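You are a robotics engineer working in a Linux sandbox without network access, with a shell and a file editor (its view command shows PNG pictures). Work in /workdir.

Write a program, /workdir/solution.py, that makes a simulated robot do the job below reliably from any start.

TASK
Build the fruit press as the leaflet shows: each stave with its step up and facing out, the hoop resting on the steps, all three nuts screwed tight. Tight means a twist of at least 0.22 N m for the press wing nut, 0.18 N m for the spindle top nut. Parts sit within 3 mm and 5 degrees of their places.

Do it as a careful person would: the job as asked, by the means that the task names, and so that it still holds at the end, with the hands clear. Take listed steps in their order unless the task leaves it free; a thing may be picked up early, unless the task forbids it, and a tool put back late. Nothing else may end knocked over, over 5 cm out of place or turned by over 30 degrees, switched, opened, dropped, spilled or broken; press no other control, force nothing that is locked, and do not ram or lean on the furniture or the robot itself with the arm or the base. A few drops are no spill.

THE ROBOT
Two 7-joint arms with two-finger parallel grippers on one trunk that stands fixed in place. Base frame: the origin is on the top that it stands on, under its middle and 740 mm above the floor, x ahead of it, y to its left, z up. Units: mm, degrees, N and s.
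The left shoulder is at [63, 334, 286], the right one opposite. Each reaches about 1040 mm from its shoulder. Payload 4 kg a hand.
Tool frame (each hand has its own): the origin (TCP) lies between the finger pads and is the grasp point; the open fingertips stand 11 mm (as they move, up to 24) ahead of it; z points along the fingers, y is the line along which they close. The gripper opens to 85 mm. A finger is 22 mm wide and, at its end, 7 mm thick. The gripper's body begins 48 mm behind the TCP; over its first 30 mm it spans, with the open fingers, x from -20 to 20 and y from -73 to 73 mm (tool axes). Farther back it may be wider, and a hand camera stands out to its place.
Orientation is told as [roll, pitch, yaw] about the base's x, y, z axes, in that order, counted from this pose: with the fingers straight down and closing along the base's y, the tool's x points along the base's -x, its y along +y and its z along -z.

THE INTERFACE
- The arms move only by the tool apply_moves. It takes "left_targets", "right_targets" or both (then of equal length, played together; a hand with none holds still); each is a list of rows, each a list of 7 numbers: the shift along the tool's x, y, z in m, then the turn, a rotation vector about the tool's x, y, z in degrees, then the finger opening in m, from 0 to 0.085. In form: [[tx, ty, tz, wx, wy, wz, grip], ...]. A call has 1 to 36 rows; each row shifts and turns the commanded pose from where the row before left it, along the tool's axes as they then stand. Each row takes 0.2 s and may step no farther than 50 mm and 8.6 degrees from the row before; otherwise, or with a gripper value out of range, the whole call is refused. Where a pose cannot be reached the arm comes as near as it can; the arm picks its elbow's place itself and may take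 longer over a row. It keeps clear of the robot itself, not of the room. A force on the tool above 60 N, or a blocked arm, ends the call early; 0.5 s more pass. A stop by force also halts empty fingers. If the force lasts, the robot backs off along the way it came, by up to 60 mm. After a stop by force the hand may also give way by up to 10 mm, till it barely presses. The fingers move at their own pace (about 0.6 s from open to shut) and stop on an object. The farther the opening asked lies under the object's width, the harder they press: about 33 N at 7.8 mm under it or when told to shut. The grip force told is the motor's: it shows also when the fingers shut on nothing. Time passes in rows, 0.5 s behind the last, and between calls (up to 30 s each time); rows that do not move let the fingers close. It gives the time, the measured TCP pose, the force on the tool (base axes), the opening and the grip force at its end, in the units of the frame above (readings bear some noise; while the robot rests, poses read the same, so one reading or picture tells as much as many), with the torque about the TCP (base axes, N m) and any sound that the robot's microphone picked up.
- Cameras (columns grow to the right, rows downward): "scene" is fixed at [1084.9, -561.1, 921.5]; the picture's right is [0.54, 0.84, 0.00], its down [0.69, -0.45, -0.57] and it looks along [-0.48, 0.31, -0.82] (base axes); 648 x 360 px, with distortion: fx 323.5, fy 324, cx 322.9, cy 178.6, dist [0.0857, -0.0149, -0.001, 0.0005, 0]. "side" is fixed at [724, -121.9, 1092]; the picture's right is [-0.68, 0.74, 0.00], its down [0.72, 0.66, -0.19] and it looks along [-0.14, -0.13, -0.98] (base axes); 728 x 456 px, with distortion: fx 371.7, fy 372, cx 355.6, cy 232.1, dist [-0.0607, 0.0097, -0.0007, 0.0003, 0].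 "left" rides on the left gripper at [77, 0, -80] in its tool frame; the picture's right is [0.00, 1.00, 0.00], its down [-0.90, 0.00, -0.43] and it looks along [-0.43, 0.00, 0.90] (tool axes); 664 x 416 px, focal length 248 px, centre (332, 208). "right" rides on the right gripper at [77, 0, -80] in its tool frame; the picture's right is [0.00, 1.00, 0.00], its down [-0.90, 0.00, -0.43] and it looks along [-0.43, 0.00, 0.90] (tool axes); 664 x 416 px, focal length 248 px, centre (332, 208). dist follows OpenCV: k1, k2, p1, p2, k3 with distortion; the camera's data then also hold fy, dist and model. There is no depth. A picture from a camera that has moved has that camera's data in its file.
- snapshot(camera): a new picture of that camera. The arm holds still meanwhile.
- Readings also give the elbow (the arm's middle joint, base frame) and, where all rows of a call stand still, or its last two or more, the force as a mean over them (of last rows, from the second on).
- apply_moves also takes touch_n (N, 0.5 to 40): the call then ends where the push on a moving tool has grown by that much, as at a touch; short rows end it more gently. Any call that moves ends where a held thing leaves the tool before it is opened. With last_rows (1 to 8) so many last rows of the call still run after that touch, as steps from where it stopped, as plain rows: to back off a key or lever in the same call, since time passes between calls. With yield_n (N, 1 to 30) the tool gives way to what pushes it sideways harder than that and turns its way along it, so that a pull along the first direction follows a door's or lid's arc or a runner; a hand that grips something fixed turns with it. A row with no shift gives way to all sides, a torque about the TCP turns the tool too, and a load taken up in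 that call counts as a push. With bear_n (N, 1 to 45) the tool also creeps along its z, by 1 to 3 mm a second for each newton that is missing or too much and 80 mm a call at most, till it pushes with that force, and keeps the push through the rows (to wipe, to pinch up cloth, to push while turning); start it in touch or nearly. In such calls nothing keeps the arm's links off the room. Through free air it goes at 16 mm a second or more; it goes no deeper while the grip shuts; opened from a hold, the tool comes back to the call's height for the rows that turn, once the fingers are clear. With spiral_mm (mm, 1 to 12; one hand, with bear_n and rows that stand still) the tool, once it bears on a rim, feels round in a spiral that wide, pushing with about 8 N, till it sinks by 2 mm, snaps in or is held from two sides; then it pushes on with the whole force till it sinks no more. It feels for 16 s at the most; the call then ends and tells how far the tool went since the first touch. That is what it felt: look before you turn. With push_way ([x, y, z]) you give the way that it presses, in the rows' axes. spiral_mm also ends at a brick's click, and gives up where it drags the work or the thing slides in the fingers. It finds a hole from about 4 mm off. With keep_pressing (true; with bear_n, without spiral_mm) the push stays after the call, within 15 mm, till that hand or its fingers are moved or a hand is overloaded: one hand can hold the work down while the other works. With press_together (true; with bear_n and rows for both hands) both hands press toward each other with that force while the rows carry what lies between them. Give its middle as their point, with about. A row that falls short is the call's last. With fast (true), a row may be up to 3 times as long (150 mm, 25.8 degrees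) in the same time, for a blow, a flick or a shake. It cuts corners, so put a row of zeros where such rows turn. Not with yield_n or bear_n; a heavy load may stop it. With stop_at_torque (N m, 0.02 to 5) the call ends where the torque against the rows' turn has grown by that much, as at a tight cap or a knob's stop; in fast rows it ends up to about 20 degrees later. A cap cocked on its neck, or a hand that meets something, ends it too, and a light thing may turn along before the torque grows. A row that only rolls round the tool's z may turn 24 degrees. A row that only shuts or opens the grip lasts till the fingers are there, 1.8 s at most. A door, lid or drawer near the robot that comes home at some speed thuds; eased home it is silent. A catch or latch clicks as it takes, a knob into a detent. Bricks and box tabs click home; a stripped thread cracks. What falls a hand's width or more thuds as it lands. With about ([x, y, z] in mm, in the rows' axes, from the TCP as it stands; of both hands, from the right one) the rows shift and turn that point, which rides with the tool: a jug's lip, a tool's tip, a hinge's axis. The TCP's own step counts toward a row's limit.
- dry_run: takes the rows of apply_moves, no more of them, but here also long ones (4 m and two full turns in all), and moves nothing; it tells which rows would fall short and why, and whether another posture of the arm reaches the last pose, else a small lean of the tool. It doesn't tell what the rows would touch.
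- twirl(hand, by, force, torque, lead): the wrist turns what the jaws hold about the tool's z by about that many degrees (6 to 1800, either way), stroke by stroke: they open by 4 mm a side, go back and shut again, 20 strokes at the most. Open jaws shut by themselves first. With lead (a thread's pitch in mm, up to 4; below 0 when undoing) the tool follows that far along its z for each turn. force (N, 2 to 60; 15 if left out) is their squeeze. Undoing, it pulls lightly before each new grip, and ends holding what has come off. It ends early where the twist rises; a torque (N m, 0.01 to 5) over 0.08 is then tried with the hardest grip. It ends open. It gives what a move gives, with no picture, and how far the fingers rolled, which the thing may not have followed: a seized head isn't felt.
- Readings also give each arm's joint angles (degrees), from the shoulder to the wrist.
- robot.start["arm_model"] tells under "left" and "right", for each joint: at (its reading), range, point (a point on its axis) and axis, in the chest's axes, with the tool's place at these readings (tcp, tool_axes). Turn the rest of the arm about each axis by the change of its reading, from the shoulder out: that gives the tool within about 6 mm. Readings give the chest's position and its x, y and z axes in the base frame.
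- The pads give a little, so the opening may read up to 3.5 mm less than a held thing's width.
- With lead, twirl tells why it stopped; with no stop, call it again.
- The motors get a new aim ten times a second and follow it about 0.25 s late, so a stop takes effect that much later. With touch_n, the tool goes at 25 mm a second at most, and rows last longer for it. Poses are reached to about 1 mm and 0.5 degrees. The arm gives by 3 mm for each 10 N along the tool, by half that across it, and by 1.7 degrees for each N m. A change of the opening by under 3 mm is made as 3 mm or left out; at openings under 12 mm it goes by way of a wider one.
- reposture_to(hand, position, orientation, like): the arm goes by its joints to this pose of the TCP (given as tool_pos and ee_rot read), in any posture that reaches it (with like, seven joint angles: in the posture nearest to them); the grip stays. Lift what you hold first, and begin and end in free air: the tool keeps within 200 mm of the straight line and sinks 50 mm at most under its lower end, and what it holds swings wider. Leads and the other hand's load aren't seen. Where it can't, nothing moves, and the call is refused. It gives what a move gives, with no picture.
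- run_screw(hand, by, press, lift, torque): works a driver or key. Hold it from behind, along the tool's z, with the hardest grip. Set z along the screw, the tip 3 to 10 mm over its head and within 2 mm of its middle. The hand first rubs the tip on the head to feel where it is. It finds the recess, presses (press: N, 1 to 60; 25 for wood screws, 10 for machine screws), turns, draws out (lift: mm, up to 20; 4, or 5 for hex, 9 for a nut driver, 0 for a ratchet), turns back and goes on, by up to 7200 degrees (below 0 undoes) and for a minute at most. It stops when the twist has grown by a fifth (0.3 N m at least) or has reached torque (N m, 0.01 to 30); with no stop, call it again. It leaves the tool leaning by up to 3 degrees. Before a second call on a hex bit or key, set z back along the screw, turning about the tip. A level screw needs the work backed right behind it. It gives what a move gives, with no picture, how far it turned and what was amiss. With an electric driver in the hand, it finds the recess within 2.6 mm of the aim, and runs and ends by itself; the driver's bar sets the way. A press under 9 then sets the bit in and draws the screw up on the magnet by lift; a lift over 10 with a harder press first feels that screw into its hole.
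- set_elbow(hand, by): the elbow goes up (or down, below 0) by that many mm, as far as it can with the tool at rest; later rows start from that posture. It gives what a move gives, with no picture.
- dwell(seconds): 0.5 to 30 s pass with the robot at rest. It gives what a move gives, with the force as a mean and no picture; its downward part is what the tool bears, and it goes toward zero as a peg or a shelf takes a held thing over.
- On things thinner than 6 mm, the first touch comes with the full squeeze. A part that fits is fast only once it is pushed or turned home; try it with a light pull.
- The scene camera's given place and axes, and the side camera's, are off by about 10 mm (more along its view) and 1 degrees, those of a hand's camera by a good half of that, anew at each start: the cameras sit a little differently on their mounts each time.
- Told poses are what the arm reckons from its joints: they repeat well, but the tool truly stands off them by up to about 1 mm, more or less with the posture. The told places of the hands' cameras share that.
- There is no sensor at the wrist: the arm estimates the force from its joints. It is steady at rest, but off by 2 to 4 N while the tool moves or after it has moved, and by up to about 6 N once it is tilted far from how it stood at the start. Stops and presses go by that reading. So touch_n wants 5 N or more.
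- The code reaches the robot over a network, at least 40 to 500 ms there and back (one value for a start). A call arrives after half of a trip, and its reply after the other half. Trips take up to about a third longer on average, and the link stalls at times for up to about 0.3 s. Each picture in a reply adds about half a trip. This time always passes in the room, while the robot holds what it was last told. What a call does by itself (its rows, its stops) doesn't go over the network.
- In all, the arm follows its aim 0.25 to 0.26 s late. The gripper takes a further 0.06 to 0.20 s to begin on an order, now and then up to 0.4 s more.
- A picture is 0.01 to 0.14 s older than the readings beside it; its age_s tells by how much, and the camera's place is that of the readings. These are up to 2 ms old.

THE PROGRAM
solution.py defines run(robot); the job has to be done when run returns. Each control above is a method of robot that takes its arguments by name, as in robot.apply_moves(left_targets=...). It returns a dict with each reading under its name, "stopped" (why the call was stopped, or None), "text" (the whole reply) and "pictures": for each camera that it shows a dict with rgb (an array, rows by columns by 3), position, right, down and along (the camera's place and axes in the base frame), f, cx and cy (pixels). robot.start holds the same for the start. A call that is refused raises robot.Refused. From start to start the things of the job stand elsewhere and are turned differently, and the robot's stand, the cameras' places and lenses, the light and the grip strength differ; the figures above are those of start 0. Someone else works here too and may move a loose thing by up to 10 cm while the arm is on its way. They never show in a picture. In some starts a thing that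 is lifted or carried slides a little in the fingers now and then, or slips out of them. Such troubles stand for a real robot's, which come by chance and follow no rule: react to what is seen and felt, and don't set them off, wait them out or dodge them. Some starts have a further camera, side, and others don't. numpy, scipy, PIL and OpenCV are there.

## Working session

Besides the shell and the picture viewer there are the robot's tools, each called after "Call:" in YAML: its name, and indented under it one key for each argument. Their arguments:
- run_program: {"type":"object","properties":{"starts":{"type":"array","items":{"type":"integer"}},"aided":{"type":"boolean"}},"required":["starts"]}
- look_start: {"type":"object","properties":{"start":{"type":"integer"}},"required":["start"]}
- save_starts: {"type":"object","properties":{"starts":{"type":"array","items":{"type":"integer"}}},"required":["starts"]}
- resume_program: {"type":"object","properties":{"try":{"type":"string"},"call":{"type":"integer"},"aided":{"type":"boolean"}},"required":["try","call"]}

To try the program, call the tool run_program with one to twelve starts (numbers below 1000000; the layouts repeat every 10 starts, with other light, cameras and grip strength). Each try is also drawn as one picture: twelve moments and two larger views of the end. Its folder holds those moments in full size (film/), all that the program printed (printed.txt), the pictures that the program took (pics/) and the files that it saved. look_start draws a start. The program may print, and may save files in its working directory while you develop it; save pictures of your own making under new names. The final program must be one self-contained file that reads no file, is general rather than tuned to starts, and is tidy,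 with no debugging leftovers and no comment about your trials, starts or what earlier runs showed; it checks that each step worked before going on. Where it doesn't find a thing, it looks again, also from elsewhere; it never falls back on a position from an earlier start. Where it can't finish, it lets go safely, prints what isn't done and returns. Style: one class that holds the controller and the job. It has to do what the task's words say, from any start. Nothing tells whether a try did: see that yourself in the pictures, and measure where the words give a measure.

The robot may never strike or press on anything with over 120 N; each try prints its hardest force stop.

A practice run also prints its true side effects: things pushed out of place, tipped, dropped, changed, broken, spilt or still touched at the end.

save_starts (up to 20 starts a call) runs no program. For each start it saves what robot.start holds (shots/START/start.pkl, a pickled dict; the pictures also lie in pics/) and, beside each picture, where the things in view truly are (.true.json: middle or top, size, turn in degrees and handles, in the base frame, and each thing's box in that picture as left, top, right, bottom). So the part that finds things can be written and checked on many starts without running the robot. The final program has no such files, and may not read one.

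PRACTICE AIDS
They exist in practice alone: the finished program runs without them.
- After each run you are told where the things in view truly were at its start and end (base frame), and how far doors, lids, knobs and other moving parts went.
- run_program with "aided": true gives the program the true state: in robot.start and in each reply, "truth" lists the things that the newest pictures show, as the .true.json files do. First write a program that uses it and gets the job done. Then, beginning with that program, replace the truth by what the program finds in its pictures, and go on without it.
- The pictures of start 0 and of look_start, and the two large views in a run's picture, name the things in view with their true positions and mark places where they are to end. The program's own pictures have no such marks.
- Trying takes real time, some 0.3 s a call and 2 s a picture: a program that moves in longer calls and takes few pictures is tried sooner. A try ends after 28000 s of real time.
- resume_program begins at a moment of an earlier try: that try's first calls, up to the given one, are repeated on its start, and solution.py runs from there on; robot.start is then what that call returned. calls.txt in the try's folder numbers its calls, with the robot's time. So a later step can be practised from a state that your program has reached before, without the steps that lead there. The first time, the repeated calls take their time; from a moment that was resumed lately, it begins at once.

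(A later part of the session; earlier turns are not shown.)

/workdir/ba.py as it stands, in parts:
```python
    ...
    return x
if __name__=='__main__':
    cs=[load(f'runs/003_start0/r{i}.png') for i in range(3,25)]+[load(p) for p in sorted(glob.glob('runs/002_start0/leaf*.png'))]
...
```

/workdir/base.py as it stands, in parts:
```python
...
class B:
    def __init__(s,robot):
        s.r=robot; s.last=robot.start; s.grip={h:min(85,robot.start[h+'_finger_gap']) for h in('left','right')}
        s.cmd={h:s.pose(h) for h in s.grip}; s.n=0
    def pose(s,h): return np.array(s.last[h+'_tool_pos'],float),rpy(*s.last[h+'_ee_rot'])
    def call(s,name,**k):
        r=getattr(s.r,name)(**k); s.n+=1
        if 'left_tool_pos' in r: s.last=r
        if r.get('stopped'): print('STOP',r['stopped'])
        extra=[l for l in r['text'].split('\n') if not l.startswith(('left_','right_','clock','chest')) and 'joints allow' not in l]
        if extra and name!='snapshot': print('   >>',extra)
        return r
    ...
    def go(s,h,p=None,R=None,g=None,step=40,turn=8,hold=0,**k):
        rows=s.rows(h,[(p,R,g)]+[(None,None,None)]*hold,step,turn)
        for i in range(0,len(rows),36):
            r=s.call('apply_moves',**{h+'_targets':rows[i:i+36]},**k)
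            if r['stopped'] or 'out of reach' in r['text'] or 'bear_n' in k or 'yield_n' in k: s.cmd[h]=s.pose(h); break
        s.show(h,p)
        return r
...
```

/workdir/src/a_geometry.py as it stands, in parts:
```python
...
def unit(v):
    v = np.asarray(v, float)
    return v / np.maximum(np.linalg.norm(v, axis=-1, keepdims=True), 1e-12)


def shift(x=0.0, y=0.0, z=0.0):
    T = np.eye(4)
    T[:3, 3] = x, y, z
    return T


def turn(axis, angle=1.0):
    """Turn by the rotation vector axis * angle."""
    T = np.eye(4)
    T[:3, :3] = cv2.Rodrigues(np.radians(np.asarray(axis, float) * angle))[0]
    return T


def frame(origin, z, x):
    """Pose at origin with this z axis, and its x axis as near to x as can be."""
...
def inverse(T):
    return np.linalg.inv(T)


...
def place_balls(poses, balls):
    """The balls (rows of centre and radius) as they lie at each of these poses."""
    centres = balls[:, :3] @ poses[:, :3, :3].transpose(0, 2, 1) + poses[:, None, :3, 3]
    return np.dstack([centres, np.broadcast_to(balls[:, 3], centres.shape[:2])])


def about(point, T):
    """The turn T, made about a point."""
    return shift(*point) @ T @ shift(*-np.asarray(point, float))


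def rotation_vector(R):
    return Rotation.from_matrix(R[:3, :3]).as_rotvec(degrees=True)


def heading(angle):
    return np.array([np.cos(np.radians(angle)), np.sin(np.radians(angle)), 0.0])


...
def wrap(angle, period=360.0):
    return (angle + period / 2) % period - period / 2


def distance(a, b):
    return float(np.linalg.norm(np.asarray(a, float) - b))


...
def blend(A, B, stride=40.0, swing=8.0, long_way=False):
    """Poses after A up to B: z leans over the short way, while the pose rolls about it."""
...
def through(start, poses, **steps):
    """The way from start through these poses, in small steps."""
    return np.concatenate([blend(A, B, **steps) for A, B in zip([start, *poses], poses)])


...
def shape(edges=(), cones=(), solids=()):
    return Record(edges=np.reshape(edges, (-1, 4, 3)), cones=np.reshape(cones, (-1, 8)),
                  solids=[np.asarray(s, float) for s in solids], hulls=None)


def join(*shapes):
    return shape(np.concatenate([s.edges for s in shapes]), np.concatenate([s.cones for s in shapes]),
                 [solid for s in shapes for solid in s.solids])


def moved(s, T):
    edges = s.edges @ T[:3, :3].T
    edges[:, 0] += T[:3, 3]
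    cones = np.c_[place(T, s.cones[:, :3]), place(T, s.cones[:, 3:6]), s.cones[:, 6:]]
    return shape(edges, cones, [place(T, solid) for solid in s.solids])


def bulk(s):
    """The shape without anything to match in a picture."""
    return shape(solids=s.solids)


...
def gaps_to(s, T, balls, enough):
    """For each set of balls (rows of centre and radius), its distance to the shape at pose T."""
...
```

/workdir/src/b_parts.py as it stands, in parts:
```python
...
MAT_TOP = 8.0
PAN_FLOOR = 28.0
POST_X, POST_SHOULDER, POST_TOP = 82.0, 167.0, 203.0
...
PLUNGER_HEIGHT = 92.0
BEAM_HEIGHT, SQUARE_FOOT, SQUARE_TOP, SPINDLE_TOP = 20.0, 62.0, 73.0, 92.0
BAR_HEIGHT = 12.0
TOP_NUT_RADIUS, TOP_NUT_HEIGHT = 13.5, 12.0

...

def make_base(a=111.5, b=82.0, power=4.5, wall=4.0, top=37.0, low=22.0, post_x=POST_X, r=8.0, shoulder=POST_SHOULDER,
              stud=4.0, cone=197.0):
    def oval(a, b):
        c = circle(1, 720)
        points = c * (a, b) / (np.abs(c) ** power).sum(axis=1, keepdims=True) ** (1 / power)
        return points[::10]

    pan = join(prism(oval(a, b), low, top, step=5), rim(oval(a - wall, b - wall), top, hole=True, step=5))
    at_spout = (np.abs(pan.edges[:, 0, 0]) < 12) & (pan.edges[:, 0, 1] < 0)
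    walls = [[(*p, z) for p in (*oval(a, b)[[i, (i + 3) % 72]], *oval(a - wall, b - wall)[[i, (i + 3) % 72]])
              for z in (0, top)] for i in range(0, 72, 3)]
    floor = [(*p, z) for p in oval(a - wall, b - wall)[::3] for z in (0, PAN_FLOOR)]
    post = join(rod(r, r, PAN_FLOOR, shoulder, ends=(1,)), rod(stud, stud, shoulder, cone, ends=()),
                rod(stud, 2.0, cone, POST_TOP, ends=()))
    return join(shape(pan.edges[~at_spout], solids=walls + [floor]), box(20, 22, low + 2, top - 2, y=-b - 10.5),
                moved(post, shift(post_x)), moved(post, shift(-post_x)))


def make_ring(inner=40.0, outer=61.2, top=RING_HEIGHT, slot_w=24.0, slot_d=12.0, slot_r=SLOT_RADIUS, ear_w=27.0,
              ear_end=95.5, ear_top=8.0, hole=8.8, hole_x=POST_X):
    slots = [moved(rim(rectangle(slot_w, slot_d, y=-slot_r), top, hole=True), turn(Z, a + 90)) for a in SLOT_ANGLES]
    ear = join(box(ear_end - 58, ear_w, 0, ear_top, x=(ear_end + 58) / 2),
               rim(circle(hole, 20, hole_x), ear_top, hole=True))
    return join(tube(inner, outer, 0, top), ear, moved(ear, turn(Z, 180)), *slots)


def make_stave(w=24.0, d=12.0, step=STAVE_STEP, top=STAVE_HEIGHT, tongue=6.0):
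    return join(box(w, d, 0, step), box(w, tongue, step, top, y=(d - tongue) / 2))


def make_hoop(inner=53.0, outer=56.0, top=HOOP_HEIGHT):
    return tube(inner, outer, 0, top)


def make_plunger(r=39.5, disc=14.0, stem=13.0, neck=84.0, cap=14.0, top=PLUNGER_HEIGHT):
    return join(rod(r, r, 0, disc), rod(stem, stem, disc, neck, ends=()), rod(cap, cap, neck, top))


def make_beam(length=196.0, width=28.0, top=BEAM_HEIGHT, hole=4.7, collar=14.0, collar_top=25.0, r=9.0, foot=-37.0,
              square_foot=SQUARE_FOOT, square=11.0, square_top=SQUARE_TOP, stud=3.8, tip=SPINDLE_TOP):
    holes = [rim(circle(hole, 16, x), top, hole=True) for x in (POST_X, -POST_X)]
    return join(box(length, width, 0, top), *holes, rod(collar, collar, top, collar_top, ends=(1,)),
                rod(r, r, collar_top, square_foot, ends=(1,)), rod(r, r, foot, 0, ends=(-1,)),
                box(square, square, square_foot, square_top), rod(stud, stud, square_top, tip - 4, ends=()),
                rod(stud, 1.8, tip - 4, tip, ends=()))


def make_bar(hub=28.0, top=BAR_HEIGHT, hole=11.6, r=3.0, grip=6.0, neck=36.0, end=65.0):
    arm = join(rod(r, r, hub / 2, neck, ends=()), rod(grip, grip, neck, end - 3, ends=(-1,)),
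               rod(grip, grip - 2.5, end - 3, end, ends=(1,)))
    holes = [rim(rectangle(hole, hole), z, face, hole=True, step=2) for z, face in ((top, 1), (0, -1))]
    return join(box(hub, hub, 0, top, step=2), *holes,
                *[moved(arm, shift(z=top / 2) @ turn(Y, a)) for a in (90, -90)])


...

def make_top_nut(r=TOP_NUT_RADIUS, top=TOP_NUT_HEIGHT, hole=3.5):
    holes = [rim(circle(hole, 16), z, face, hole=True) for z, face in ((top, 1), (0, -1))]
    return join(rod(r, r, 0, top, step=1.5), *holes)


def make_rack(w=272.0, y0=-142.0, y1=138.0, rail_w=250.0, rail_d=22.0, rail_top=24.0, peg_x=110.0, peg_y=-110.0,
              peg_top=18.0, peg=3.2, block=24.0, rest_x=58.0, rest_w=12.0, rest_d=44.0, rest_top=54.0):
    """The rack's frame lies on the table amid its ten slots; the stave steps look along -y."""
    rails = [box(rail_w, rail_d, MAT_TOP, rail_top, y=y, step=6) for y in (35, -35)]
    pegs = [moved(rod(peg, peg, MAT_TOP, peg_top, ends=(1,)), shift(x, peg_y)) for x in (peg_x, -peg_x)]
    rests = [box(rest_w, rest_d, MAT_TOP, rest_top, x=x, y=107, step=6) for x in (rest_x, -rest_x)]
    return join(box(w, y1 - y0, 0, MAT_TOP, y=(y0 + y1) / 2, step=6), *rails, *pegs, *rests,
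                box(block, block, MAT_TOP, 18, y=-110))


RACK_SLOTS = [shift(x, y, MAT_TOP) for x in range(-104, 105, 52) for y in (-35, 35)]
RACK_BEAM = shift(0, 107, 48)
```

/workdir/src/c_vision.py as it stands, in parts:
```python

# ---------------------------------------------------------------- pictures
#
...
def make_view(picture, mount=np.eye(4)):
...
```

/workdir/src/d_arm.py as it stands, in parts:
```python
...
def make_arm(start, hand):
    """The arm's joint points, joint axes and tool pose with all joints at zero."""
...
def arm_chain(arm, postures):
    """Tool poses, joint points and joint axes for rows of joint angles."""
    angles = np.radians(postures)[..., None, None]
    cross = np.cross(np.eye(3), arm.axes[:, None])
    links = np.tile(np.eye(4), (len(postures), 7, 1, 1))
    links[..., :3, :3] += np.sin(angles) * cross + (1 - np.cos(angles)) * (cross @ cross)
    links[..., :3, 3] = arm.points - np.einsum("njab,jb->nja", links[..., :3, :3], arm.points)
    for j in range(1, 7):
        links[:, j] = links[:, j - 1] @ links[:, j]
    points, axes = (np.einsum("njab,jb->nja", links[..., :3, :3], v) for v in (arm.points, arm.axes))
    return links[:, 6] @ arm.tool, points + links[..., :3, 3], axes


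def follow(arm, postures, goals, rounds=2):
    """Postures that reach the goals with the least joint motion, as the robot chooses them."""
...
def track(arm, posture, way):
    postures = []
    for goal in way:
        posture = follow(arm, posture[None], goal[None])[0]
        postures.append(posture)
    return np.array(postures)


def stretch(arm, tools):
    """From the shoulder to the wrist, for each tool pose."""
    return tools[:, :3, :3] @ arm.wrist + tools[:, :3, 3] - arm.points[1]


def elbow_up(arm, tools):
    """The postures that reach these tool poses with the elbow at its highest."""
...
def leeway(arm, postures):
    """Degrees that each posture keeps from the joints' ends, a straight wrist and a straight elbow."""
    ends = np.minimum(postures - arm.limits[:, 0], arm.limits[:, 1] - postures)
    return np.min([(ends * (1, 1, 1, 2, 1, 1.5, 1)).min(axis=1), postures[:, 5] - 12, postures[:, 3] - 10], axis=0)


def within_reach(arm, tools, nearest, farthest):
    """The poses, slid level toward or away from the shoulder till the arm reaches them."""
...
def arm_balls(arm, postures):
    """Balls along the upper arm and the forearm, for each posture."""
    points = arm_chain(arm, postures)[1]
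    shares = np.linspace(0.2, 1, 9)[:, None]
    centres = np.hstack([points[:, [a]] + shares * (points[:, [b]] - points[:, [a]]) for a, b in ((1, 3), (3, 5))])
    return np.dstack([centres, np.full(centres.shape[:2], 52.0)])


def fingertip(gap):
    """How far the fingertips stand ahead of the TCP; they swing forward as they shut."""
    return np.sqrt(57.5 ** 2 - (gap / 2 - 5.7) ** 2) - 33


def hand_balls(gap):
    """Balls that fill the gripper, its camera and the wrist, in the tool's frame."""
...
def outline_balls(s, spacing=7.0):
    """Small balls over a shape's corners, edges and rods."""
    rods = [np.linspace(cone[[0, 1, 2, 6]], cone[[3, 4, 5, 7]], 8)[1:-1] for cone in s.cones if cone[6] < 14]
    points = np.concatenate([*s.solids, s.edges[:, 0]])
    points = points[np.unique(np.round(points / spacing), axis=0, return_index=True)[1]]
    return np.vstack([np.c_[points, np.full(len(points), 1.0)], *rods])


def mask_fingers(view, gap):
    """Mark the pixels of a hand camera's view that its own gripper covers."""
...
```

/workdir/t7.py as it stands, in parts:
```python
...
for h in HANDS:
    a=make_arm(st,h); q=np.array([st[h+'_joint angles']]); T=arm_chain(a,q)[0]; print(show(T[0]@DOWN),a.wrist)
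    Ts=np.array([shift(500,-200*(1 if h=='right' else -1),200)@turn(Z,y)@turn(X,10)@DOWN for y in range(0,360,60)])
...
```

View /workdir/v/a.png

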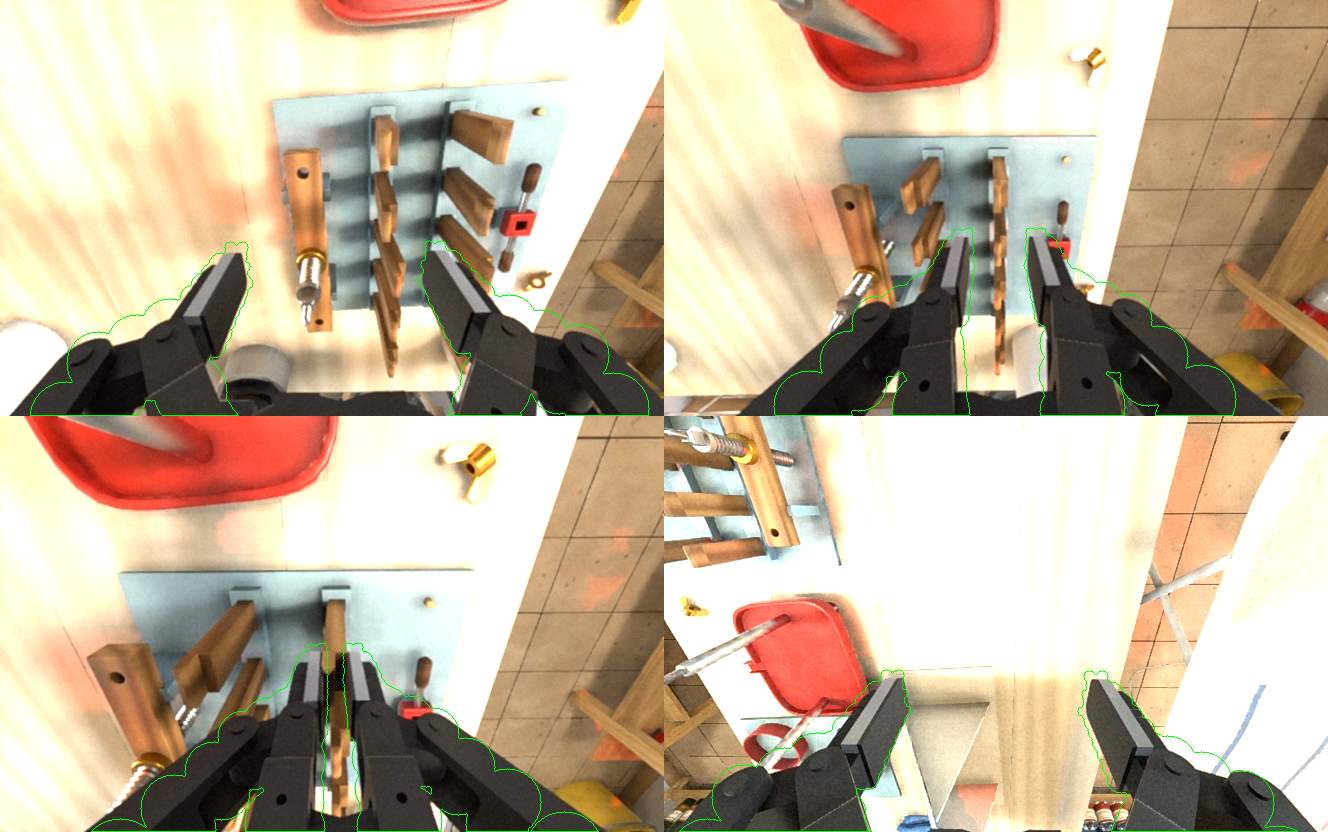

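```bash
cd /workdir && head -20 runs/004_start0/calls.txt | cut -c1-220; python - <<'E'
s=open('src/b_parts.py').read()
s=s.replace("def make_base(a=111.5, b=82.0, power=4.5, wall=4.0, top=37.0, low=22.0, post_x=POST_X, r=8.0, shoulder=POST_SHOULDER,\n              stud=4.0, cone=197.0)","def make_base(a=111.5, b=82.0, power=5.0, wall=5.0, top=37.9, low=22.0, post_x=POST_X, r=7.9, shoulder=POST_SHOULDER,\n              stud=3.9, cone=199.0)")
s=s.replace("inner=40.0, outer=61.2,","inner=40.0, outer=63.0,").replace("ear_end=95.5, ear_top=8.0, hole=8.8","ear_end=95.3, ear_top=10.0, hole=8.7")
s=s.replace("make_hoop(inner=53.0, outer=56.0","make_hoop(inner=52.0, outer=55.8")
s=s.replace("r=39.5, disc=14.0, stem=13.0, neck=84.0, cap=14.0","r=39.4, disc=15.6, stem=12.3, neck=89.0, cap=12.35")
s=s.replace("TOP_NUT_RADIUS, TOP_NUT_HEIGHT = 13.5, 12.0","TOP_NUT_RADIUS, TOP_NUT_HEIGHT = 13.5, 12.9").replace("top=TOP_NUT_HEIGHT, hole=3.5","top=TOP_NUT_HEIGHT, hole=3.8")
s=s.replace("hub=28.0, top=BAR_HEIGHT, hole=11.6, r=3.0, grip=6.0, neck=36.0","hub=27.0, top=BAR_HEIGHT, hole=11.2, r=3.0, grip=5.85, neck=39.0")
s=s.replace("w=272.0, y0=-142.0, y1=138.0, rail_w=250.0, rail_d=22.0, rail_top=24.0","w=270.0, y0=-145.0, y1=135.0, rail_w=247.0, rail_d=21.5, rail_top=21.0")
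s=s.replace("block=24.0, rest_x=58.0, rest_w=12.0, rest_d=44.0, rest_top=54.0","block=19.0, rest_x=58.0, rest_w=12.0, rest_d=41.0, rest_top=59.0")
s=s.replace("RACK_BEAM = shift(0, 107, 48)","RACK_BEAM = shift(0, 107, 54)")
s=s.replace("BEAM_HEIGHT, SQUARE_FOOT, SQUARE_TOP, SPINDLE_TOP = 20.0, 62.0, 73.0, 92.0","BEAM_HEIGHT, SQUARE_FOOT, SQUARE_TOP, SPINDLE_TOP = 16.0, 58.0, 69.0, 86.0").replace("collar_top=25.0, r=9.0, foot=-37.0","collar_top=20.0, r=8.5, foot=-43.0")
s=s.replace('''

RACK_SLOTS''','''

def make_mat(w=270.0, d=270.0):
    return box(w, d, 0, MAT_TOP, step=6)


def make_leaflet(w=442.0, h=306.0, lean=30.0):
    """A board that leans back toward +y on a wedge."""
    board = moved(box(w, 3, 0, h, y=1.5, step=8), turn(X, -lean))
    return join(board, shape(solids=[np.vstack([board.solids[0], board.solids[0] * (1, 1, 0)])]))


def make_robot_stand(arms):
    """The camera mast and the arms' pedestals."""
    pedestals = [moved(rod(50, 50, 0, arm.points[1, 2] + 50), shift(*arm.points[0, :2])) for arm in arms]
    return bulk(join(rod(46, 46, 0, 52), rod(32, 32, 52, 210), rod(22, 22, 210, 1100), *pedestals))


RACK_SLOTS''')
open('src/b_parts.py','w').write(s)
E
cat > src/e_control.py <<'E'


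# ---------------------------------------------------------------- the controller and the job

class FruitPress:
    """Drives the robot, keeps track of where every thing lies, and builds the press."""

    def __init__(self, robot):
        self.robot = robot
        self.readings = robot.start
        self.arms = {hand: make_arm(robot.start, hand) for hand in HANDS}
        self.aims = {hand: self.tool(hand) for hand in HANDS}
        self.openings = dict.fromkeys(HANDS, WIDE)
        self.mounts = {}
        self.hand = "right"
        self.held = None
        self.things = [Record(name="stand", shape=make_robot_stand(self.arms.values()), pose=np.eye(4))]

    # ------------------------------------------------------------ readings and plain moves

    def reading(self, name, hand=None):
        return np.array(self.readings[f"{hand or self.hand}_{name}"], float)

    def tool(self, hand=None):
        roll, pitch, yaw = self.reading("ee_rot", hand)
        return shift(*self.reading("tool_pos", hand)) @ turn(Z, yaw) @ turn(Y, pitch) @ turn(X, roll) @ DOWN

    @property
    def aim(self):
        return self.aims[self.hand]

    def call(self, control, **arguments):
        reply = getattr(self.robot, control)(**arguments)
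        if "right_tool_pos" in reply:
            self.readings = reply
            if self.held:
                self.held.pose = self.tool() @ self.held.in_hand
        return reply

    def play(self, way, openings=None, **options):
        """Send the tool through these poses, one a row. Tells whether all rows ran."""
        openings = np.broadcast_to(self.openings[self.hand] if openings is None else openings, len(way))
        steps = [inverse(A) @ B for A, B in zip([self.aim, *way], way)]
        rows = [[*map(float, S[:3, 3] / 1000), *map(float, rotation_vector(S)), float(opening) / 1000]
                for S, opening in zip(steps, openings)]
        self.aims[self.hand], self.openings[self.hand] = way[-1], float(openings[-1])
        for first in range(0, len(rows), 36):
            reply = self.call("apply_moves", **{f"{self.hand}_targets": rows[first:first + 36]}, **options)
            whole = not reply["stopped"] and "out of reach" not in reply["text"]
            if not whole or "bear_n" in options or "yield_n" in options:
                self.aims[self.hand] = self.tool()
            if not whole:
                return False
        return True

    def slide(self, *poses, speed=120.0, opening=None, **options):
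        """Straight through these poses, at this many mm a second."""
        return self.play(through(self.aim, poses, stride=speed / 5), opening, **options)

    def set_fingers(self, opening):
        self.play([self.aim], opening)

    # ------------------------------------------------------------ keeping clear

    def gaps(self, balls, ignore=(), enough=20.0):
        """For each set of balls, its least distance to the table and the things on it."""
        gaps = np.minimum((balls[..., 2] - balls[..., 3]).min(axis=1), enough)
        for thing in self.things:
            if thing.pose is not None and thing is not self.held and not any(thing is t for t in ignore):
                gaps = np.minimum(gaps, gaps_to(thing.shape, thing.pose, balls, enough))
        return gaps

    def load_balls(self):
        """The working hand and what it holds, in the tool's frame."""
        if not self.held:
            return hand_balls(max(self.openings[self.hand], self.reading("finger_gap")))
        load = place_balls(self.held.in_hand[None], outline_balls(self.held.shape))[0]
        return np.vstack([hand_balls(self.reading("finger_gap")), load])

    def arm_gaps(self, hand, postures, idle=True):
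        """How far the arm keeps from the things, and arm and hand from the idle arm."""
        balls = arm_balls(self.arms[hand], postures)
        gaps = self.gaps(balls[:, 2:], enough=30)
        if idle:
            def whole(hand, postures):
                tools = arm_chain(self.arms[hand], postures)[0]
                outline = np.array([(0, 0, z, 75) for z in (-40, -150, -250)] + [(60, 0, -130, 55)], float)
                return np.hstack([arm_balls(self.arms[hand], postures), place_balls(tools, outline)])

            other = HANDS[1 - HANDS.index(hand)]
            mine, theirs = whole(hand, postures), whole(other, self.reading("joint angles", other)[None])[0]
            between = np.linalg.norm(mine[:, :, None, :3] - theirs[:, :3], axis=3) - mine[:, :, None, 3] - theirs[:, 3]
            gaps = np.minimum(gaps, between.min(axis=(1, 2)))
        return gaps

    def find_route(self, goal, margin=14.0):
        """A clear way of rows from the present aim to the goal, or None."""
        arm, start, balls = self.arms[self.hand], self.aim, self.load_balls()
        posture = self.reading("joint angles")
        ends = np.array([start, goal])
        spans = np.linalg.norm(stretch(arm, ends), axis=1)
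        margin = min(margin, self.gaps(place_balls(ends, balls)).min() - 1)
        leeway_now = leeway(arm, posture[None])[0]
        top = ends[:, 2, 3].max()
        detours = [(None, 0)] + [(top + rise, aside) for aside in (0, 120, -120) for rise in (0, 45, 90, 140, 200, 270)]
        for (height, aside), long_way in product(detours, (False, True)):
            if height is None:
                way = blend(start, goal, long_way=long_way)
            else:
                A, B = (shift(z=height - T[2, 3]) @ T for T in ends)
                level_leg = blend(A, B, long_way=long_way)
                bow = np.sin(np.linspace(0, np.pi, len(level_leg) + 1)[1:, None])
                level_leg[:, :3, 3] += aside * bow * unit(np.cross(Z, B[:3, 3] - A[:3, 3]))
                way = np.concatenate([blend(start, A), level_leg, blend(B, goal)])
            way = within_reach(arm, way, min(NEAREST + 15, *spans), max(FARTHEST - 15, *spans))
            way = through(start, [*way[:-1], goal], stride=48, swing=8.4)
            postures = track(arm, posture, way)
            if (leeway(arm, postures).min() > min(3, leeway_now - 1)
                    and self.arm_gaps(self.hand, postures).min() > 8
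                    and self.gaps(place_balls(through(start, way, stride=14, swing=4), balls)).min() >= margin):
                return way
        return None

    def raise_elbow(self):
        arm = self.arms[self.hand]
        now, best = self.reading("joint angles")[None], elbow_up(arm, self.aim[None])
        if distance(*(arm_chain(arm, q)[1][0, 3] for q in (now, best))) > 60:
            self.call("set_elbow", hand=self.hand, by=200)

    def travel(self, goal, opening=None):
        way = self.find_route(goal)
        if way is None:
            raise RuntimeError("found no clear way for the hand")
        if not self.play(way, opening):
            raise RuntimeError("the hand was stopped on its way")

    # ------------------------------------------------------------ looking

    def look(self):
        picture = self.call("snapshot", camera=self.hand)["pictures"][self.hand]
        view = make_view(picture, self.mounts.get(self.hand, np.eye(4)))
        mask_fingers(view, self.reading("finger_gap"))
        return view

    def others(self, *things):
        """The shapes and poses of all else that may hide these things."""
        return [(t.shape, t.pose) for t in self.things if t.pose is not None and not any(t is s for s in things)]
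E
cat > harness.py <<'E'


# ---------------------------------------------------------------- dev harness
import json, pickle, time, os, sys
np.set_printoptions(precision=1, suppress=True, linewidth=200)
MR=shift(-2.9,3.15,-3.25)@turn([0.04,0.6,0.55]); ML=shift(2.1,-1.43,-1.29)@turn([0.55,-0.64,-0.22])
def show(T): return f'{np.round(T[:3,3],2).tolist()} rpy {np.round(Rotation.from_matrix(T[:3,:3]).as_euler("xyz",degrees=True),2).tolist()}'
class Dev(FruitPress):
    n = 0; nv = 0
    def call(self, control, **k):
        r = super().call(control, **k); self.n += 1
        if control != 'snapshot':
            extra = [l for l in r['text'].split('\n') if not l.startswith(('left_', 'right_', 'clock', 'chest')) and 'joints allow' not in l and not l.startswith(('hardest','stops so'))]
            o = {a: (len(b) if 'targets' in a else b) for a, b in k.items()}
            R = self.reading
            print(f"#{self.n} t{r.get('clock')} {control[:5]} {self.hand[0]}", list(o.values())[:1] if len(o)==1 else o, 'at', R('tool_pos'), R('ee_rot'), 'err', self.tool()[:3,3]-self.aim[:3,3], 'F', R('wrist_force'), 'T', R('ft_torque').tolist(), 'gap', R('finger_gap'), R('finger_force'), 'J', R('joint angles').round().astype(int), *(['\n      >>', extra] if extra else []), flush=True)
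        else:
            c = k['camera']; P = r['pictures'][c]; name = f'v{self.nv:03d}'; self.nv += 1
            cv2.imwrite(name + '.png', P['rgb'][:, :, ::-1])
            d = {k: (v.tolist() if hasattr(v, 'tolist') else v) for k, v in P.items() if k != 'rgb'}
            d['state'] = {k: v for k, v in self.readings.items() if k.startswith(('left_', 'right_'))}
            d['truth'] = r.get('truth'); d['hand'] = c; d['mount'] = self.mounts.get(c, np.eye(4)).tolist()
            d['things'] = [(t.name, t.pose.tolist()) for t in self.things if t.pose is not None]
            json.dump(d, open(name + '.json', 'w')); self.truth = r.get('truth')
            print(f'#{self.n} snap {name}', flush=True)
        return r
    def true(self, word):
        return [(t['centre'], t['yaw'], t['tilt']) for t in (self.truth or []) if word in t['name']]
    def add(self, name, s, pose):
        t = Record(name=name, shape=s, pose=pose); self.things.append(t); return t
    def world0(self):
        self.mounts = {'right': MR, 'left': ML}
        rack = shift(265, -225)
        self.base = self.add('base', make_base(), shift(557.5, -175.5) @ turn(Z, 4.7))
        self.rack = self.add('rack', make_rack(), rack)
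        self.mat = self.add('mat', make_mat(), shift(845, -235) @ turn(Z, 3))
        self.leaflet = self.add('leaflet', make_leaflet(), shift(811, -37.5) @ turn(Z, 3.7))
        self.ring = self.add('ring', make_ring(), shift(827.2, -163.5, 8) @ turn(Z, 2.9))
        st = make_stave()
        self.staves = [self.add('stave', st, rack @ s) for s in RACK_SLOTS]
        self.hoop = self.add('hoop', make_hoop(), shift(776, -316, 8))
        self.plunger = self.add('plunger', make_plunger(), shift(931, -268, 8))
        self.beam = self.add('beam', make_beam(), rack @ RACK_BEAM)
        self.bar = self.add('bar', make_bar(), shift(265, -335, 18))
        self.top_nut = self.add('top nut', make_top_nut(), shift(969.5, -357, 8))
    def camera_at(self, eye, target, yaw):
        cam = frame(eye, np.array(target, float) - eye, heading(yaw + 90))
        return cam @ inverse(CAMERA)
def pose(x, y, z, yaw, az=0, tilt=0):
    return shift(x, y, z) @ turn(heading(az - 90), tilt) @ turn(Z, yaw) @ DOWN
E
cat > mk.sh <<'E'
#!/bin/bash
# mk.sh [experiment.py]  -> solution.py
cd /workdir
if [ -n "$1" ]; then cat src/[a-y]_*.py harness.py "$1" > solution.py; else cat src/*.py > solution.py; fi
python -c "import ast;ast.parse(open('/workdir/solution.py').read())"
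E
chmod +x mk.sh; mkdir -p exp
cat > fake.py <<'E'
"""kinematics-only stand-in for the robot, to catch mistakes before a try"""
import sys, pickle, os, numpy as np
os.makedirs('/tmp/fake',exist_ok=True); os.chdir('/tmp/fake')
sys.path.insert(0,'/workdir'); import solution as S
from scipy.spatial.transform import Rotation
class Fake:
    Refused=ValueError
    def __init__(s,n):
        s.start=pickle.load(open(f'/workdir/shots/{n}/start.pkl','rb')); s.r=dict(s.start)
        s.arm={h:S.make_arm(s.start,h) for h in S.HANDS}; s.q={h:np.array(s.start[h+'_joint angles']) for h in S.HANDS}
        s.T={h:S.arm_chain(s.arm[h],s.q[h][None])[0][0] for h in S.HANDS}; s.t=0
    def reply(s,text=''):
        r=dict(s.r); r['text']=text; r['clock']=round(s.t,1); r['stopped']=None
        for h in S.HANDS:
            T=S.arm_chain(s.arm[h],s.q[h][None])[0][0]; r[h+'_tool_pos']=T[:3,3].tolist(); r[h+'_joint angles']=s.q[h].tolist()
            r[h+'_ee_rot']=Rotation.from_matrix((T@S.DOWN)[:3,:3]).as_euler('xyz',degrees=True).tolist()
        return r
    def apply_moves(s,**k):
        for h in S.HANDS:
            rows=k.get(h+'_targets',[]); assert len(rows)<=36
            for r in rows:
                assert np.linalg.norm(r[:3])<=.05 and (np.linalg.norm(r[3:6])<=8.6 or (abs(r[5])<=24 and np.abs(r[:5]).max()<1e-6)) and 0<=r[6]<=.085,r
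                s.T[h]=s.T[h]@S.shift(*np.array(r[:3])*1000)@S.turn(r[3:6]); s.q[h]=S.follow(s.arm[h],s.q[h][None],s.T[h][None],3)[0]; s.r[h+'_finger_gap']=max(r[6]*1000,12); s.t+=.2
                if S.leeway(s.arm[h],s.q[h][None])[0]<0: print('   !! leeway',s.q[h])
        s.t+=.7; return s.reply()
    def set_elbow(s,hand,by): s.q[hand]=S.elbow_up(s.arm[hand],s.T[hand][None])[0]; return s.reply()
    def snapshot(s,camera):
        P=dict(s.start['pictures'][camera])
        if camera in S.HANDS:
            C=s.T[camera]@S.CAMERA; P.update(position=C[:3,3],right=C[:3,0],down=C[:3,1],along=C[:3,2],rgb=P['rgb']*0)
        return {'pictures':{camera:P},'text':'','stopped':None}
    def __getattr__(s,n): return lambda **k:s.reply()
if __name__=='__main__': S.run(Fake(int(sys.argv[1]) if len(sys.argv)>1 else 0))
E
cat > exp/e1.py <<'E'
def run(robot):
    d=Dev(robot); d.world0()
    d.hand='left'; d.travel(pose(330,380,400,60))
    d.hand='right'
    d.travel(pose(450,-380,300,180))
    d.call('set_elbow',hand='right',by=-60)
    d.call('set_elbow',hand='right',by=200)
    print(elbow_up(d.arms['right'],d.aim[None]))
    T=pose(400,-150,330,270); q=elbow_up(d.arms['right'],T[None])[0]; print(q)
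    d.call('reposture_to',hand='right',position=[400,-150,330],orientation=[0,0,-90],like=[float(x) for x in q]); d.aims['right']=T
    d.call('reposture_to',hand='right',position=[400,-150,330],orientation=[0,0,-90],like=[float(x) for x in q+[20,0,25,0,0,0,0]]); d.aims['right']=T
    d.raise_elbow()
    # close views of the spindle
    for eye,yaw in [((380,-118,215),180),((345,-70,205),215),((285,0,190),262),((300,30,130),255)]:
        T=d.camera_at(np.array(eye,float),(265,-118,115),yaw)
        # keep the tool above the work: aim the upper part of the picture at it
        for lean in range(0,60,5):
            T2=about(eye,turn(T[:3,1],lean))@T
            T3=about(eye,turn(T[:3,1],-lean))@T
            T2=T2 if T2[2,3]>T3[2,3] else T3
            if d.gaps(place_balls(T2[None],d.load_balls()))[0]>10 and leeway(d.arms['right'],elbow_up(d.arms['right'],T2[None]))[0]>5 and d.find_route(T2) is not None:
                print('lean',lean); d.travel(T2); d.look(); break
    # ring
    d.travel(pose(760,-200,200,180,10,25)); v1=d.look()
    best=[]
    goals=[d.base.pose@shift(z=PAN_FLOOR)@turn(Z,a) for a in (0,180)]
    for a in range(0,360,9):
        for tilt in (0,15,20,25,30,-15,-20,-25,-30):
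            for flip in (1,-1):
                y=heading(a)*flip; z=turn(heading(a),tilt)[:3,:3]@-Z
                low=2.5+11*np.sin(np.radians(abs(tilt)))
                G=frame(heading(a)*51.5+Z*10+z*((10-low)/np.cos(np.radians(tilt))-fingertip(23)),z,np.cross(y,z))
                if min(abs(wrap(a,180)),99)<30: continue
                A=d.ring.pose@G
                if not (np.linalg.norm(stretch(d.arms['right'],np.array([A,shift(z=40)@A])),axis=1)<FARTHEST).all(): continue
                for g in goals:
                    B=g@G; Ts=np.array([A]+[shift(z=h)@B for h in range(0,200,20)])
                    q=elbow_up(d.arms['right'],Ts); lw=leeway(d.arms['right'],q).min()
                    if lw<5: continue
                    up=np.array([shift(z=h+10)@B for h in range(0,200,10)]+[shift(z=10)@A])
                    gp=d.gaps(place_balls(up,hand_balls(34)),[d.ring]).min()
                    best.append((min(gp,9)-abs(tilt)*.1+min(lw,20)*.1,gp,lw,a,tilt,flip,G,g))
    best.sort(key=lambda b:-b[0])
    for b in best[:6]: print(np.round(b[:6],1))
    G,g=best[0][6:]
    d.travel(d.ring.pose@G@shift(z=-60),45); v2=d.look()
    r=fit(d.ring.shape,d.ring.pose,[v1,v2],(3,3,0,0,0,3),(4,3,2,1.5),d.others(d.ring)); print('ring',show(r.pose),r.share,d.true('ring'))
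    if r.share>.1: d.ring.pose=r.pose
    d.slide(d.ring.pose@G,speed=60)
    d.set_fingers(0); d.ring.in_hand=inverse(d.tool())@d.ring.pose; d.held=d.ring
    d.slide(shift(z=40)@d.aim,speed=60); v=d.look()
    r=fit(d.ring.shape,d.ring.pose,[v],(3,3,3,3,3,3),(6,4,3,2,1.5)); print('ring held',show(d.ring.pose),'->',show(r.pose),r.share,d.true('ring'))
    if r.share>.1: d.ring.in_hand=inverse(d.tool())@r.pose
    d.travel(shift(z=195)@g@inverse(d.ring.in_hand)); v=d.look()
    r=fit(d.ring.shape,d.ring.pose,[v],(2,2,1,2,2,2),(4,3,2,1.5)); print('ring held',show(d.ring.pose),'->',show(r.pose),r.share,d.true('ring'))
    r=fit(d.base.shape,d.base.pose,[v],(3,3,0,0,0,3),(4,3,2,1.5),d.others(d.base)); print('base',show(r.pose),r.share)
    pickle.dump(dict(in_hand=d.ring.in_hand,g=g),open('s.pkl','wb'))
    for h in (160,145,120,5):
        ok=d.slide(shift(z=h)@g@inverse(d.ring.in_hand),speed=40,touch_n=10); print(show(d.ring.pose))
        d.look(); print(d.true('ring'),d.true('base'))
        if not ok: return
    d.slide(shift(z=-6)@g@inverse(d.ring.in_hand),speed=10,touch_n=6); print(show(d.ring.pose))
    d.held=None; d.set_fingers(34); d.slide(shift(z=200)@d.aim); d.look(); print(d.true('ring'),d.true('base'))
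E
./mk.sh exp/e1.py && time python fake.py | cut -c1-230
```

```text
1 2.5 s apply_moves
2 2.9 s snapshot
3 6.1 s apply_moves
4 6.5 s snapshot
5 9.2 s apply_moves
6 9.6 s snapshot
7 11.0 s apply_moves
8 11.4 s snapshot
9 13.7 s apply_moves
10 14.1 s snapshot
11 16.3 s apply_moves
12 19.5 s apply_moves
13 22.8 s apply_moves
14 23.2 s snapshot
15 24.6 s apply_moves
16 25.7 s apply_moves
17 26.8 s apply_moves
18 28.0 s apply_moves
19 29.1 s apply_moves
20 30.2 s apply_moves
#1 t2.9 apply l [11] at [329.8 380.1 400.2] [-0.1 -0.  60.1] err [-0.2  0.1  0.2] F [0. 0. 0.] T [0.0, 0.0, 0.0] gap 85.0 0.1 J [ 13  -7  21  95   2  91 127] 
      >> ['']
#2 t8.2 apply r [23] at [ 450.4 -379.9  300. ] [ -0.   0. 180.] err [ 0.4  0.1 -0. ] F [0. 0. 0.] T [0.0, 0.0, 0.0] gap 85.0 0.0 J [-16  13 -10  93   2  74   5] 
      >> ['']
#3 t8.2 set_e r {'hand': 'right', 'by': -60} at [ 450.4 -379.9  300. ] [ -0.   0. 180.] err [ 0.4  0.1 -0. ] F [0. 0. 0.] T [0.0, 0.0, 0.0] gap 85.0 0.0 J [-7 13  0 94  0 74  8] 
      >> ['']
#4 t8.2 set_e r {'hand': 'right', 'by': 200} at [ 450.4 -379.9  300. ] [ -0.   0. 180.] err [ 0.4  0.1 -0. ] F [0. 0. 0.] T [0.0, 0.0, 0.0] gap 85.0 0.0 J [-7 13  0 94  0 74  8] 
      >> ['']
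[[-7.3 12.5  0.3 93.6 -0.1 73.9  7.6]]
[27.9 10.4  0.3 90.6 -0.  79.  62.4]
#5 t8.2 repos r {'hand': 'right', 'position': [400, -150, 330], 'orientation': [0, 0, -90], 'like': [27.94641503466592, 10.409525990041466, 0.29917429720887967, 90.62568189322566, -0.04932178404027487, 78.96523031539715, 62.355582
      >> ['']
#6 t8.2 repos r {'hand': 'right', 'position': [400, -150, 330], 'orientation': [0, 0, -90], 'like': [47.94641503466592, 10.409525990041466, 25.29917429720888, 90.62568189322566, -0.04932178404027487, 78.96523031539715, 62.35558259
      >> ['']
lean 0
#7 t11.3 apply r [12] at [ 482.5 -257.4  142.3] [ -0.  -23.5  90. ] err [ 205.  -139.4  -29.9] F [0. 0. 0.] T [0.0, 0.0, 0.0] gap 85.0 0.0 J [ -2  29   8 107 -34  53 -58] 
      >> ['']
#8 snap v000
lean 0
#9 t13.0 apply r [5] at [ 477.6 -239.9  127.1] [ -2.2 -20.4 123.7] err [ 217.5 -116.9  -29.9] F [0. 0. 0.] T [0.0, 0.0, 0.0] gap 85.0 0.0 J [  1  34   2  99 -23  59 -41] 
      >> ['']
#10 snap v001
lean 0
#11 t15.1 apply r [7] at [ 494.1 -247.3  133.8] [ -0.9 -32.4 171.3] err [ 226.6 -140.9  -29.9] F [0. 0. 0.] T [0.0, 0.0, 0.0] gap 85.0 0.0 J [  2  51  -5  69  -5  91 -14] 
      >> ['']
#12 snap v002
lean 0
   !! leeway [  0.3  71.7  -5.3  37.5  -9.9 121.1 -17.8]
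   !! leeway [  0.1  81.2  -5.7  21.1 -12.8 134.1 -21.5]
#13 t16.6 apply r [4] at [ 525.1 -254.8  124.6] [  0.3 -58.8 166.4] err [ 250.2 -179.5  -29.9] F [0. 0. 0.] T [0.0, 0.0, 0.0] gap 85.0 0.0 J [  0  81  -6  21 -13 134 -22] 
      >> ['']
#14 snap v003Traceback (most recent call last):
  File "/workdir/fake.py", line 33, in <module>
    if __name__=='__main__': S.run(Fake(int(sys.argv[1]) if len(sys.argv)>1 else 0))
                             ~~~~~^^^^^^^^^^^^^^^^^^^^^^^^^^^^^^^^^^^^^^^^^^^^^^^^^^
  File "/workdir/solution.py", line 911, in run
    d.travel(pose(760,-200,200,180,10,25)); v1=d.look()
    ~~~~~~~~^^^^^^^^^^^^^^^^^^^^^^^^^^^^^^
  File "/workdir/solution.py", line 823, in travel
    raise RuntimeError("found no clear way for the hand")
RuntimeError: found no clear way for the hand

real	0m1.680s
user	0m1.698s
sys	0m0.088s
```

```bash
cd /workdir && python - <<'E'
s=open('fake.py').read()
s=s.replace("    def snapshot(","    def reposture_to(s,hand,position,orientation,like):\n        s.T[hand]=S.shift(*position)@S.turn(S.Z,orientation[2])@S.turn(S.Y,orientation[1])@S.turn(S.X,orientation[0])@S.DOWN; s.q[hand]=S.follow(s.arm[hand],np.array([like]),s.T[hand][None],6)[0]; return s.reply()\n    def snapshot(")
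open('fake.py','w').write(s)
s=open('harness.py').read()
s=s.replace("if not l.startswith(('left_'","if l and not l.startswith(('left_'").replace("for a, b in k.items()}\n            R","for a, b in k.items() if a not in ('like','hand')}\n            R")
open('harness.py','w').write(s)
E
./mk.sh exp/e1.py && time python fake.py | cut -c1-200
```

```text
#1 t2.9 apply l [11] at [329.8 380.1 400.2] [-0.1 -0.  60.1] err [-0.2  0.1  0.2] F [0. 0. 0.] T [0.0, 0.0, 0.0] gap 85.0 0.1 J [ 13  -7  21  95   2  91 127]
#2 t8.2 apply r [23] at [ 450.4 -379.9  300. ] [ -0.   0. 180.] err [ 0.4  0.1 -0. ] F [0. 0. 0.] T [0.0, 0.0, 0.0] gap 85.0 0.0 J [-16  13 -10  93   2  74   5]
#3 t8.2 set_e r [-60] at [ 450.4 -379.9  300. ] [ -0.   0. 180.] err [ 0.4  0.1 -0. ] F [0. 0. 0.] T [0.0, 0.0, 0.0] gap 85.0 0.0 J [-7 13  0 94  0 74  8]
#4 t8.2 set_e r [200] at [ 450.4 -379.9  300. ] [ -0.   0. 180.] err [ 0.4  0.1 -0. ] F [0. 0. 0.] T [0.0, 0.0, 0.0] gap 85.0 0.0 J [-7 13  0 94  0 74  8]
[[-7.3 12.5  0.3 93.6 -0.1 73.9  7.6]]
[27.9 10.4  0.3 90.6 -0.  79.  62.4]
#5 t8.2 repos r {'position': [400, -150, 330], 'orientation': [0, 0, -90]} at [ 400. -150.  330.] [ -0.   0. -90.] err [-50. 230.  30.] F [0. 0. 0.] T [0.0, 0.0, 0.0] gap 85.0 0.0 J [28 10  0 91  0 79
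#6 t8.2 repos r {'position': [400, -150, 330], 'orientation': [0, 0, -90]} at [ 400. -150.  330.] [  0.   0. -90.] err [-0.  0.  0.] F [0. 0. 0.] T [0.0, 0.0, 0.0] gap 85.0 0.0 J [47 10 24 91 -4 79 67
lean 0
#7 t11.3 apply r [12] at [ 277.5 -118.   172.3] [  0.  -23.5 180. ] err [-0. -0.  0.] F [0. 0. 0.] T [0.0, 0.0, 0.0] gap 85.0 0.0 J [ 56  26  34 110 -24  73 -10]
#8 snap v000
lean 0
#9 t13.0 apply r [5] at [ 260. -123.  157.] [  -2.2  -20.4 -146.3] err [ 0. -0. -0.] F [0. 0. 0.] T [0.0, 0.0, 0.0] gap 85.0 0.0 J [ 61  25  27 112 -15  67   8]
#10 snap v001
lean 0
#11 t15.1 apply r [7] at [ 267.5 -106.4  163.7] [ -0.9 -32.4 -98.7] err [ 0. -0.  0.] F [0. 0. 0.] T [0.0, 0.0, 0.0] gap 85.0 0.0 J [ 70  33  18 102   5  76  26]
#12 snap v002
lean 0
#13 t16.6 apply r [4] at [275.  -75.4 154.5] [   0.3  -58.8 -103.6] err [-0. -0. -0.] F [0. 0. 0.] T [0.0, 0.0, 0.0] gap 85.0 0.0 J [ 71  56  19  77   5 104  23]
#14 snap v003
#15 t20.3 apply r [15] at [ 760. -200.  200.] [ -4.6  24.6 179. ] err [-0. -0. -0.] F [0. 0. 0.] T [0.0, 0.0, 0.0] gap 85.0 0.0 J [ 23  44  25  69 -25  47   5]
#16 snap v004
[  8.7  10.8  17.2 306.   20.   -1. ]
[  8.4  13.4  18.6 315.   25.   -1. ]
[  7.9  10.9  14.  306.   25.   -1. ]
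[  7.9  10.8   8.8 306.   20.   -1. ]
[  7.7  13.4  11.6 315.   25.   -1. ]
[  7.2  10.9   7.4 306.   25.    1. ]
#17 t24.6 apply r [18] at [ 838.2 -220.8   93.4] [ -0.  -20.   38.9] err [-0. -0. -0.] F [0. 0. 0.] T [0.0, 0.0, 0.0] gap 45.0 0.0 J [  14   70   42   35  -55   70 -128]
#18 snap v005
ring [827.2, -163.5, 8.0] rpy [0.0, 0.0, 2.9] 0.0 []
#19 t26.5 apply r [6] at [ 854.2 -207.9   37. ] [ -0.  -20.   38.9] err [-0. -0. -0.] F [0. 0. 0.] T [0.0, 0.0, 0.0] gap 45.0 0.0 J [  13   77   42   28  -56   68 -131]
#20 t27.4 apply r [1] at [ 854.2 -207.9   37. ] [ -0.  -20.   38.9] err [-0. -0. -0.] F [0. 0. 0.] T [0.0, 0.0, 0.0] gap 12.0 0.0 J [  13   77   42   28  -56   68 -131]
#21 t28.9 apply r [4] at [ 854.2 -207.9   77. ] [ -0.  -20.   38.9] err [-0. -0. -0.] F [0. 0. 0.] T [0.0, 0.0, 0.0] gap 12.0 0.0 J [  12   75   43   26  -55   72 -133]
#22 snap v006
ring held [827.2, -163.5, 48.0] rpy [0.0, -0.0, 2.9] -> [827.2, -163.5, 48.0] rpy [0.0, -0.0, 2.9] 0.0 []
#23 t36.0 apply r [32] at [ 529.2 -131.9  252. ] [   0.   -20.  -139.3] err [-0. -0. -0.] F [0. 0. 0.] T [0.0, 0.0, 0.0] gap 12.0 0.0 J [ 38  47  31  53 -13 103  28]
#24 snap v007
ring held [557.5, -175.5, 223.0] rpy [-0.0, 0.0, -175.3] -> [557.5, -175.5, 223.0] rpy [-0.0, 0.0, -175.3] 0.0 []
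base [557.5, -175.5, 0.0] rpy [0.0, 0.0, 4.7] 0.0
#25 t37.7 apply r {'right_targets': 5, 'touch_n': 10} at [ 529.2 -131.9  217. ] [   0.   -20.  -139.3] err [-0. -0. -0.] F [0. 0. 0.] T [0.0, 0.0, 0.0] gap 12.0 0.0 J [ 39  48  31  57 -13  98  28]
[557.5, -175.5, 188.0] rpy [-0.0, 0.0, -175.3]
#26 snap v008
[] []
#27 t38.8 apply r {'right_targets': 2, 'touch_n': 10} at [ 529.2 -131.9  202. ] [   0.   -20.  -139.3] err [-0. -0. -0.] F [0. 0. 0.] T [0.0, 0.0, 0.0] gap 12.0 0.0 J [ 39  49  31  59 -14  96  28]
[557.5, -175.5, 173.0] rpy [-0.0, 0.0, -175.3]
#28 snap v009
[] []
#29 t40.3 apply r {'right_targets': 4, 'touch_n': 10} at [ 529.2 -131.9  177. ] [   0.   -20.  -139.3] err [-0. -0. -0.] F [0. 0. 0.] T [0.0, 0.0, 0.0] gap 12.0 0.0 J [ 39  50  30  61 -14  92  28]
[557.5, -175.5, 148.0] rpy [-0.0, 0.0, -175.3]
#30 snap v010
[] []
#31 t44.0 apply r {'right_targets': 15, 'touch_n': 10} at [ 529.2 -131.9   62. ] [   0.   -20.  -139.3] err [-0. -0. -0.] F [0. 0. 0.] T [0.0, 0.0, 0.0] gap 12.0 0.0 J [ 39  58  29  68 -17  78  28]
[557.5, -175.5, 33.0] rpy [-0.0, 0.0, -175.3]
#32 snap v011
[] []
#33 t45.9 apply r {'right_targets': 6, 'touch_n': 6} at [ 529.2 -131.9   51. ] [   0.   -20.  -139.3] err [-0. -0. -0.] F [0. 0. 0.] T [0.0, 0.0, 0.0] gap 12.0 0.0 J [ 39  58  28  69 -17  77  28]
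[557.5, -175.5, 22.0] rpy [-0.0, 0.0, -175.3]
#34 t46.8 apply r [1] at [ 529.2 -131.9   51. ] [  -0.   -20.  -139.3] err [-0.  0. -0.] F [0. 0. 0.] T [0.0, 0.0, 0.0] gap 34.0 0.0 J [ 39  58  28  69 -17  77  28]
#35 t49.3 apply r [9] at [ 529.2 -131.9  251. ] [   0.   -20.  -139.3] err [-0. -0. -0.] F [0. 0. 0.] T [0.0, 0.0, 0.0] gap 34.0 0.0 J [ 38  47  31  53 -13 103  28]
#36 snap v012
[] []
real	0m3.928s
user	0m4.076s
sys	0m0.072s
```

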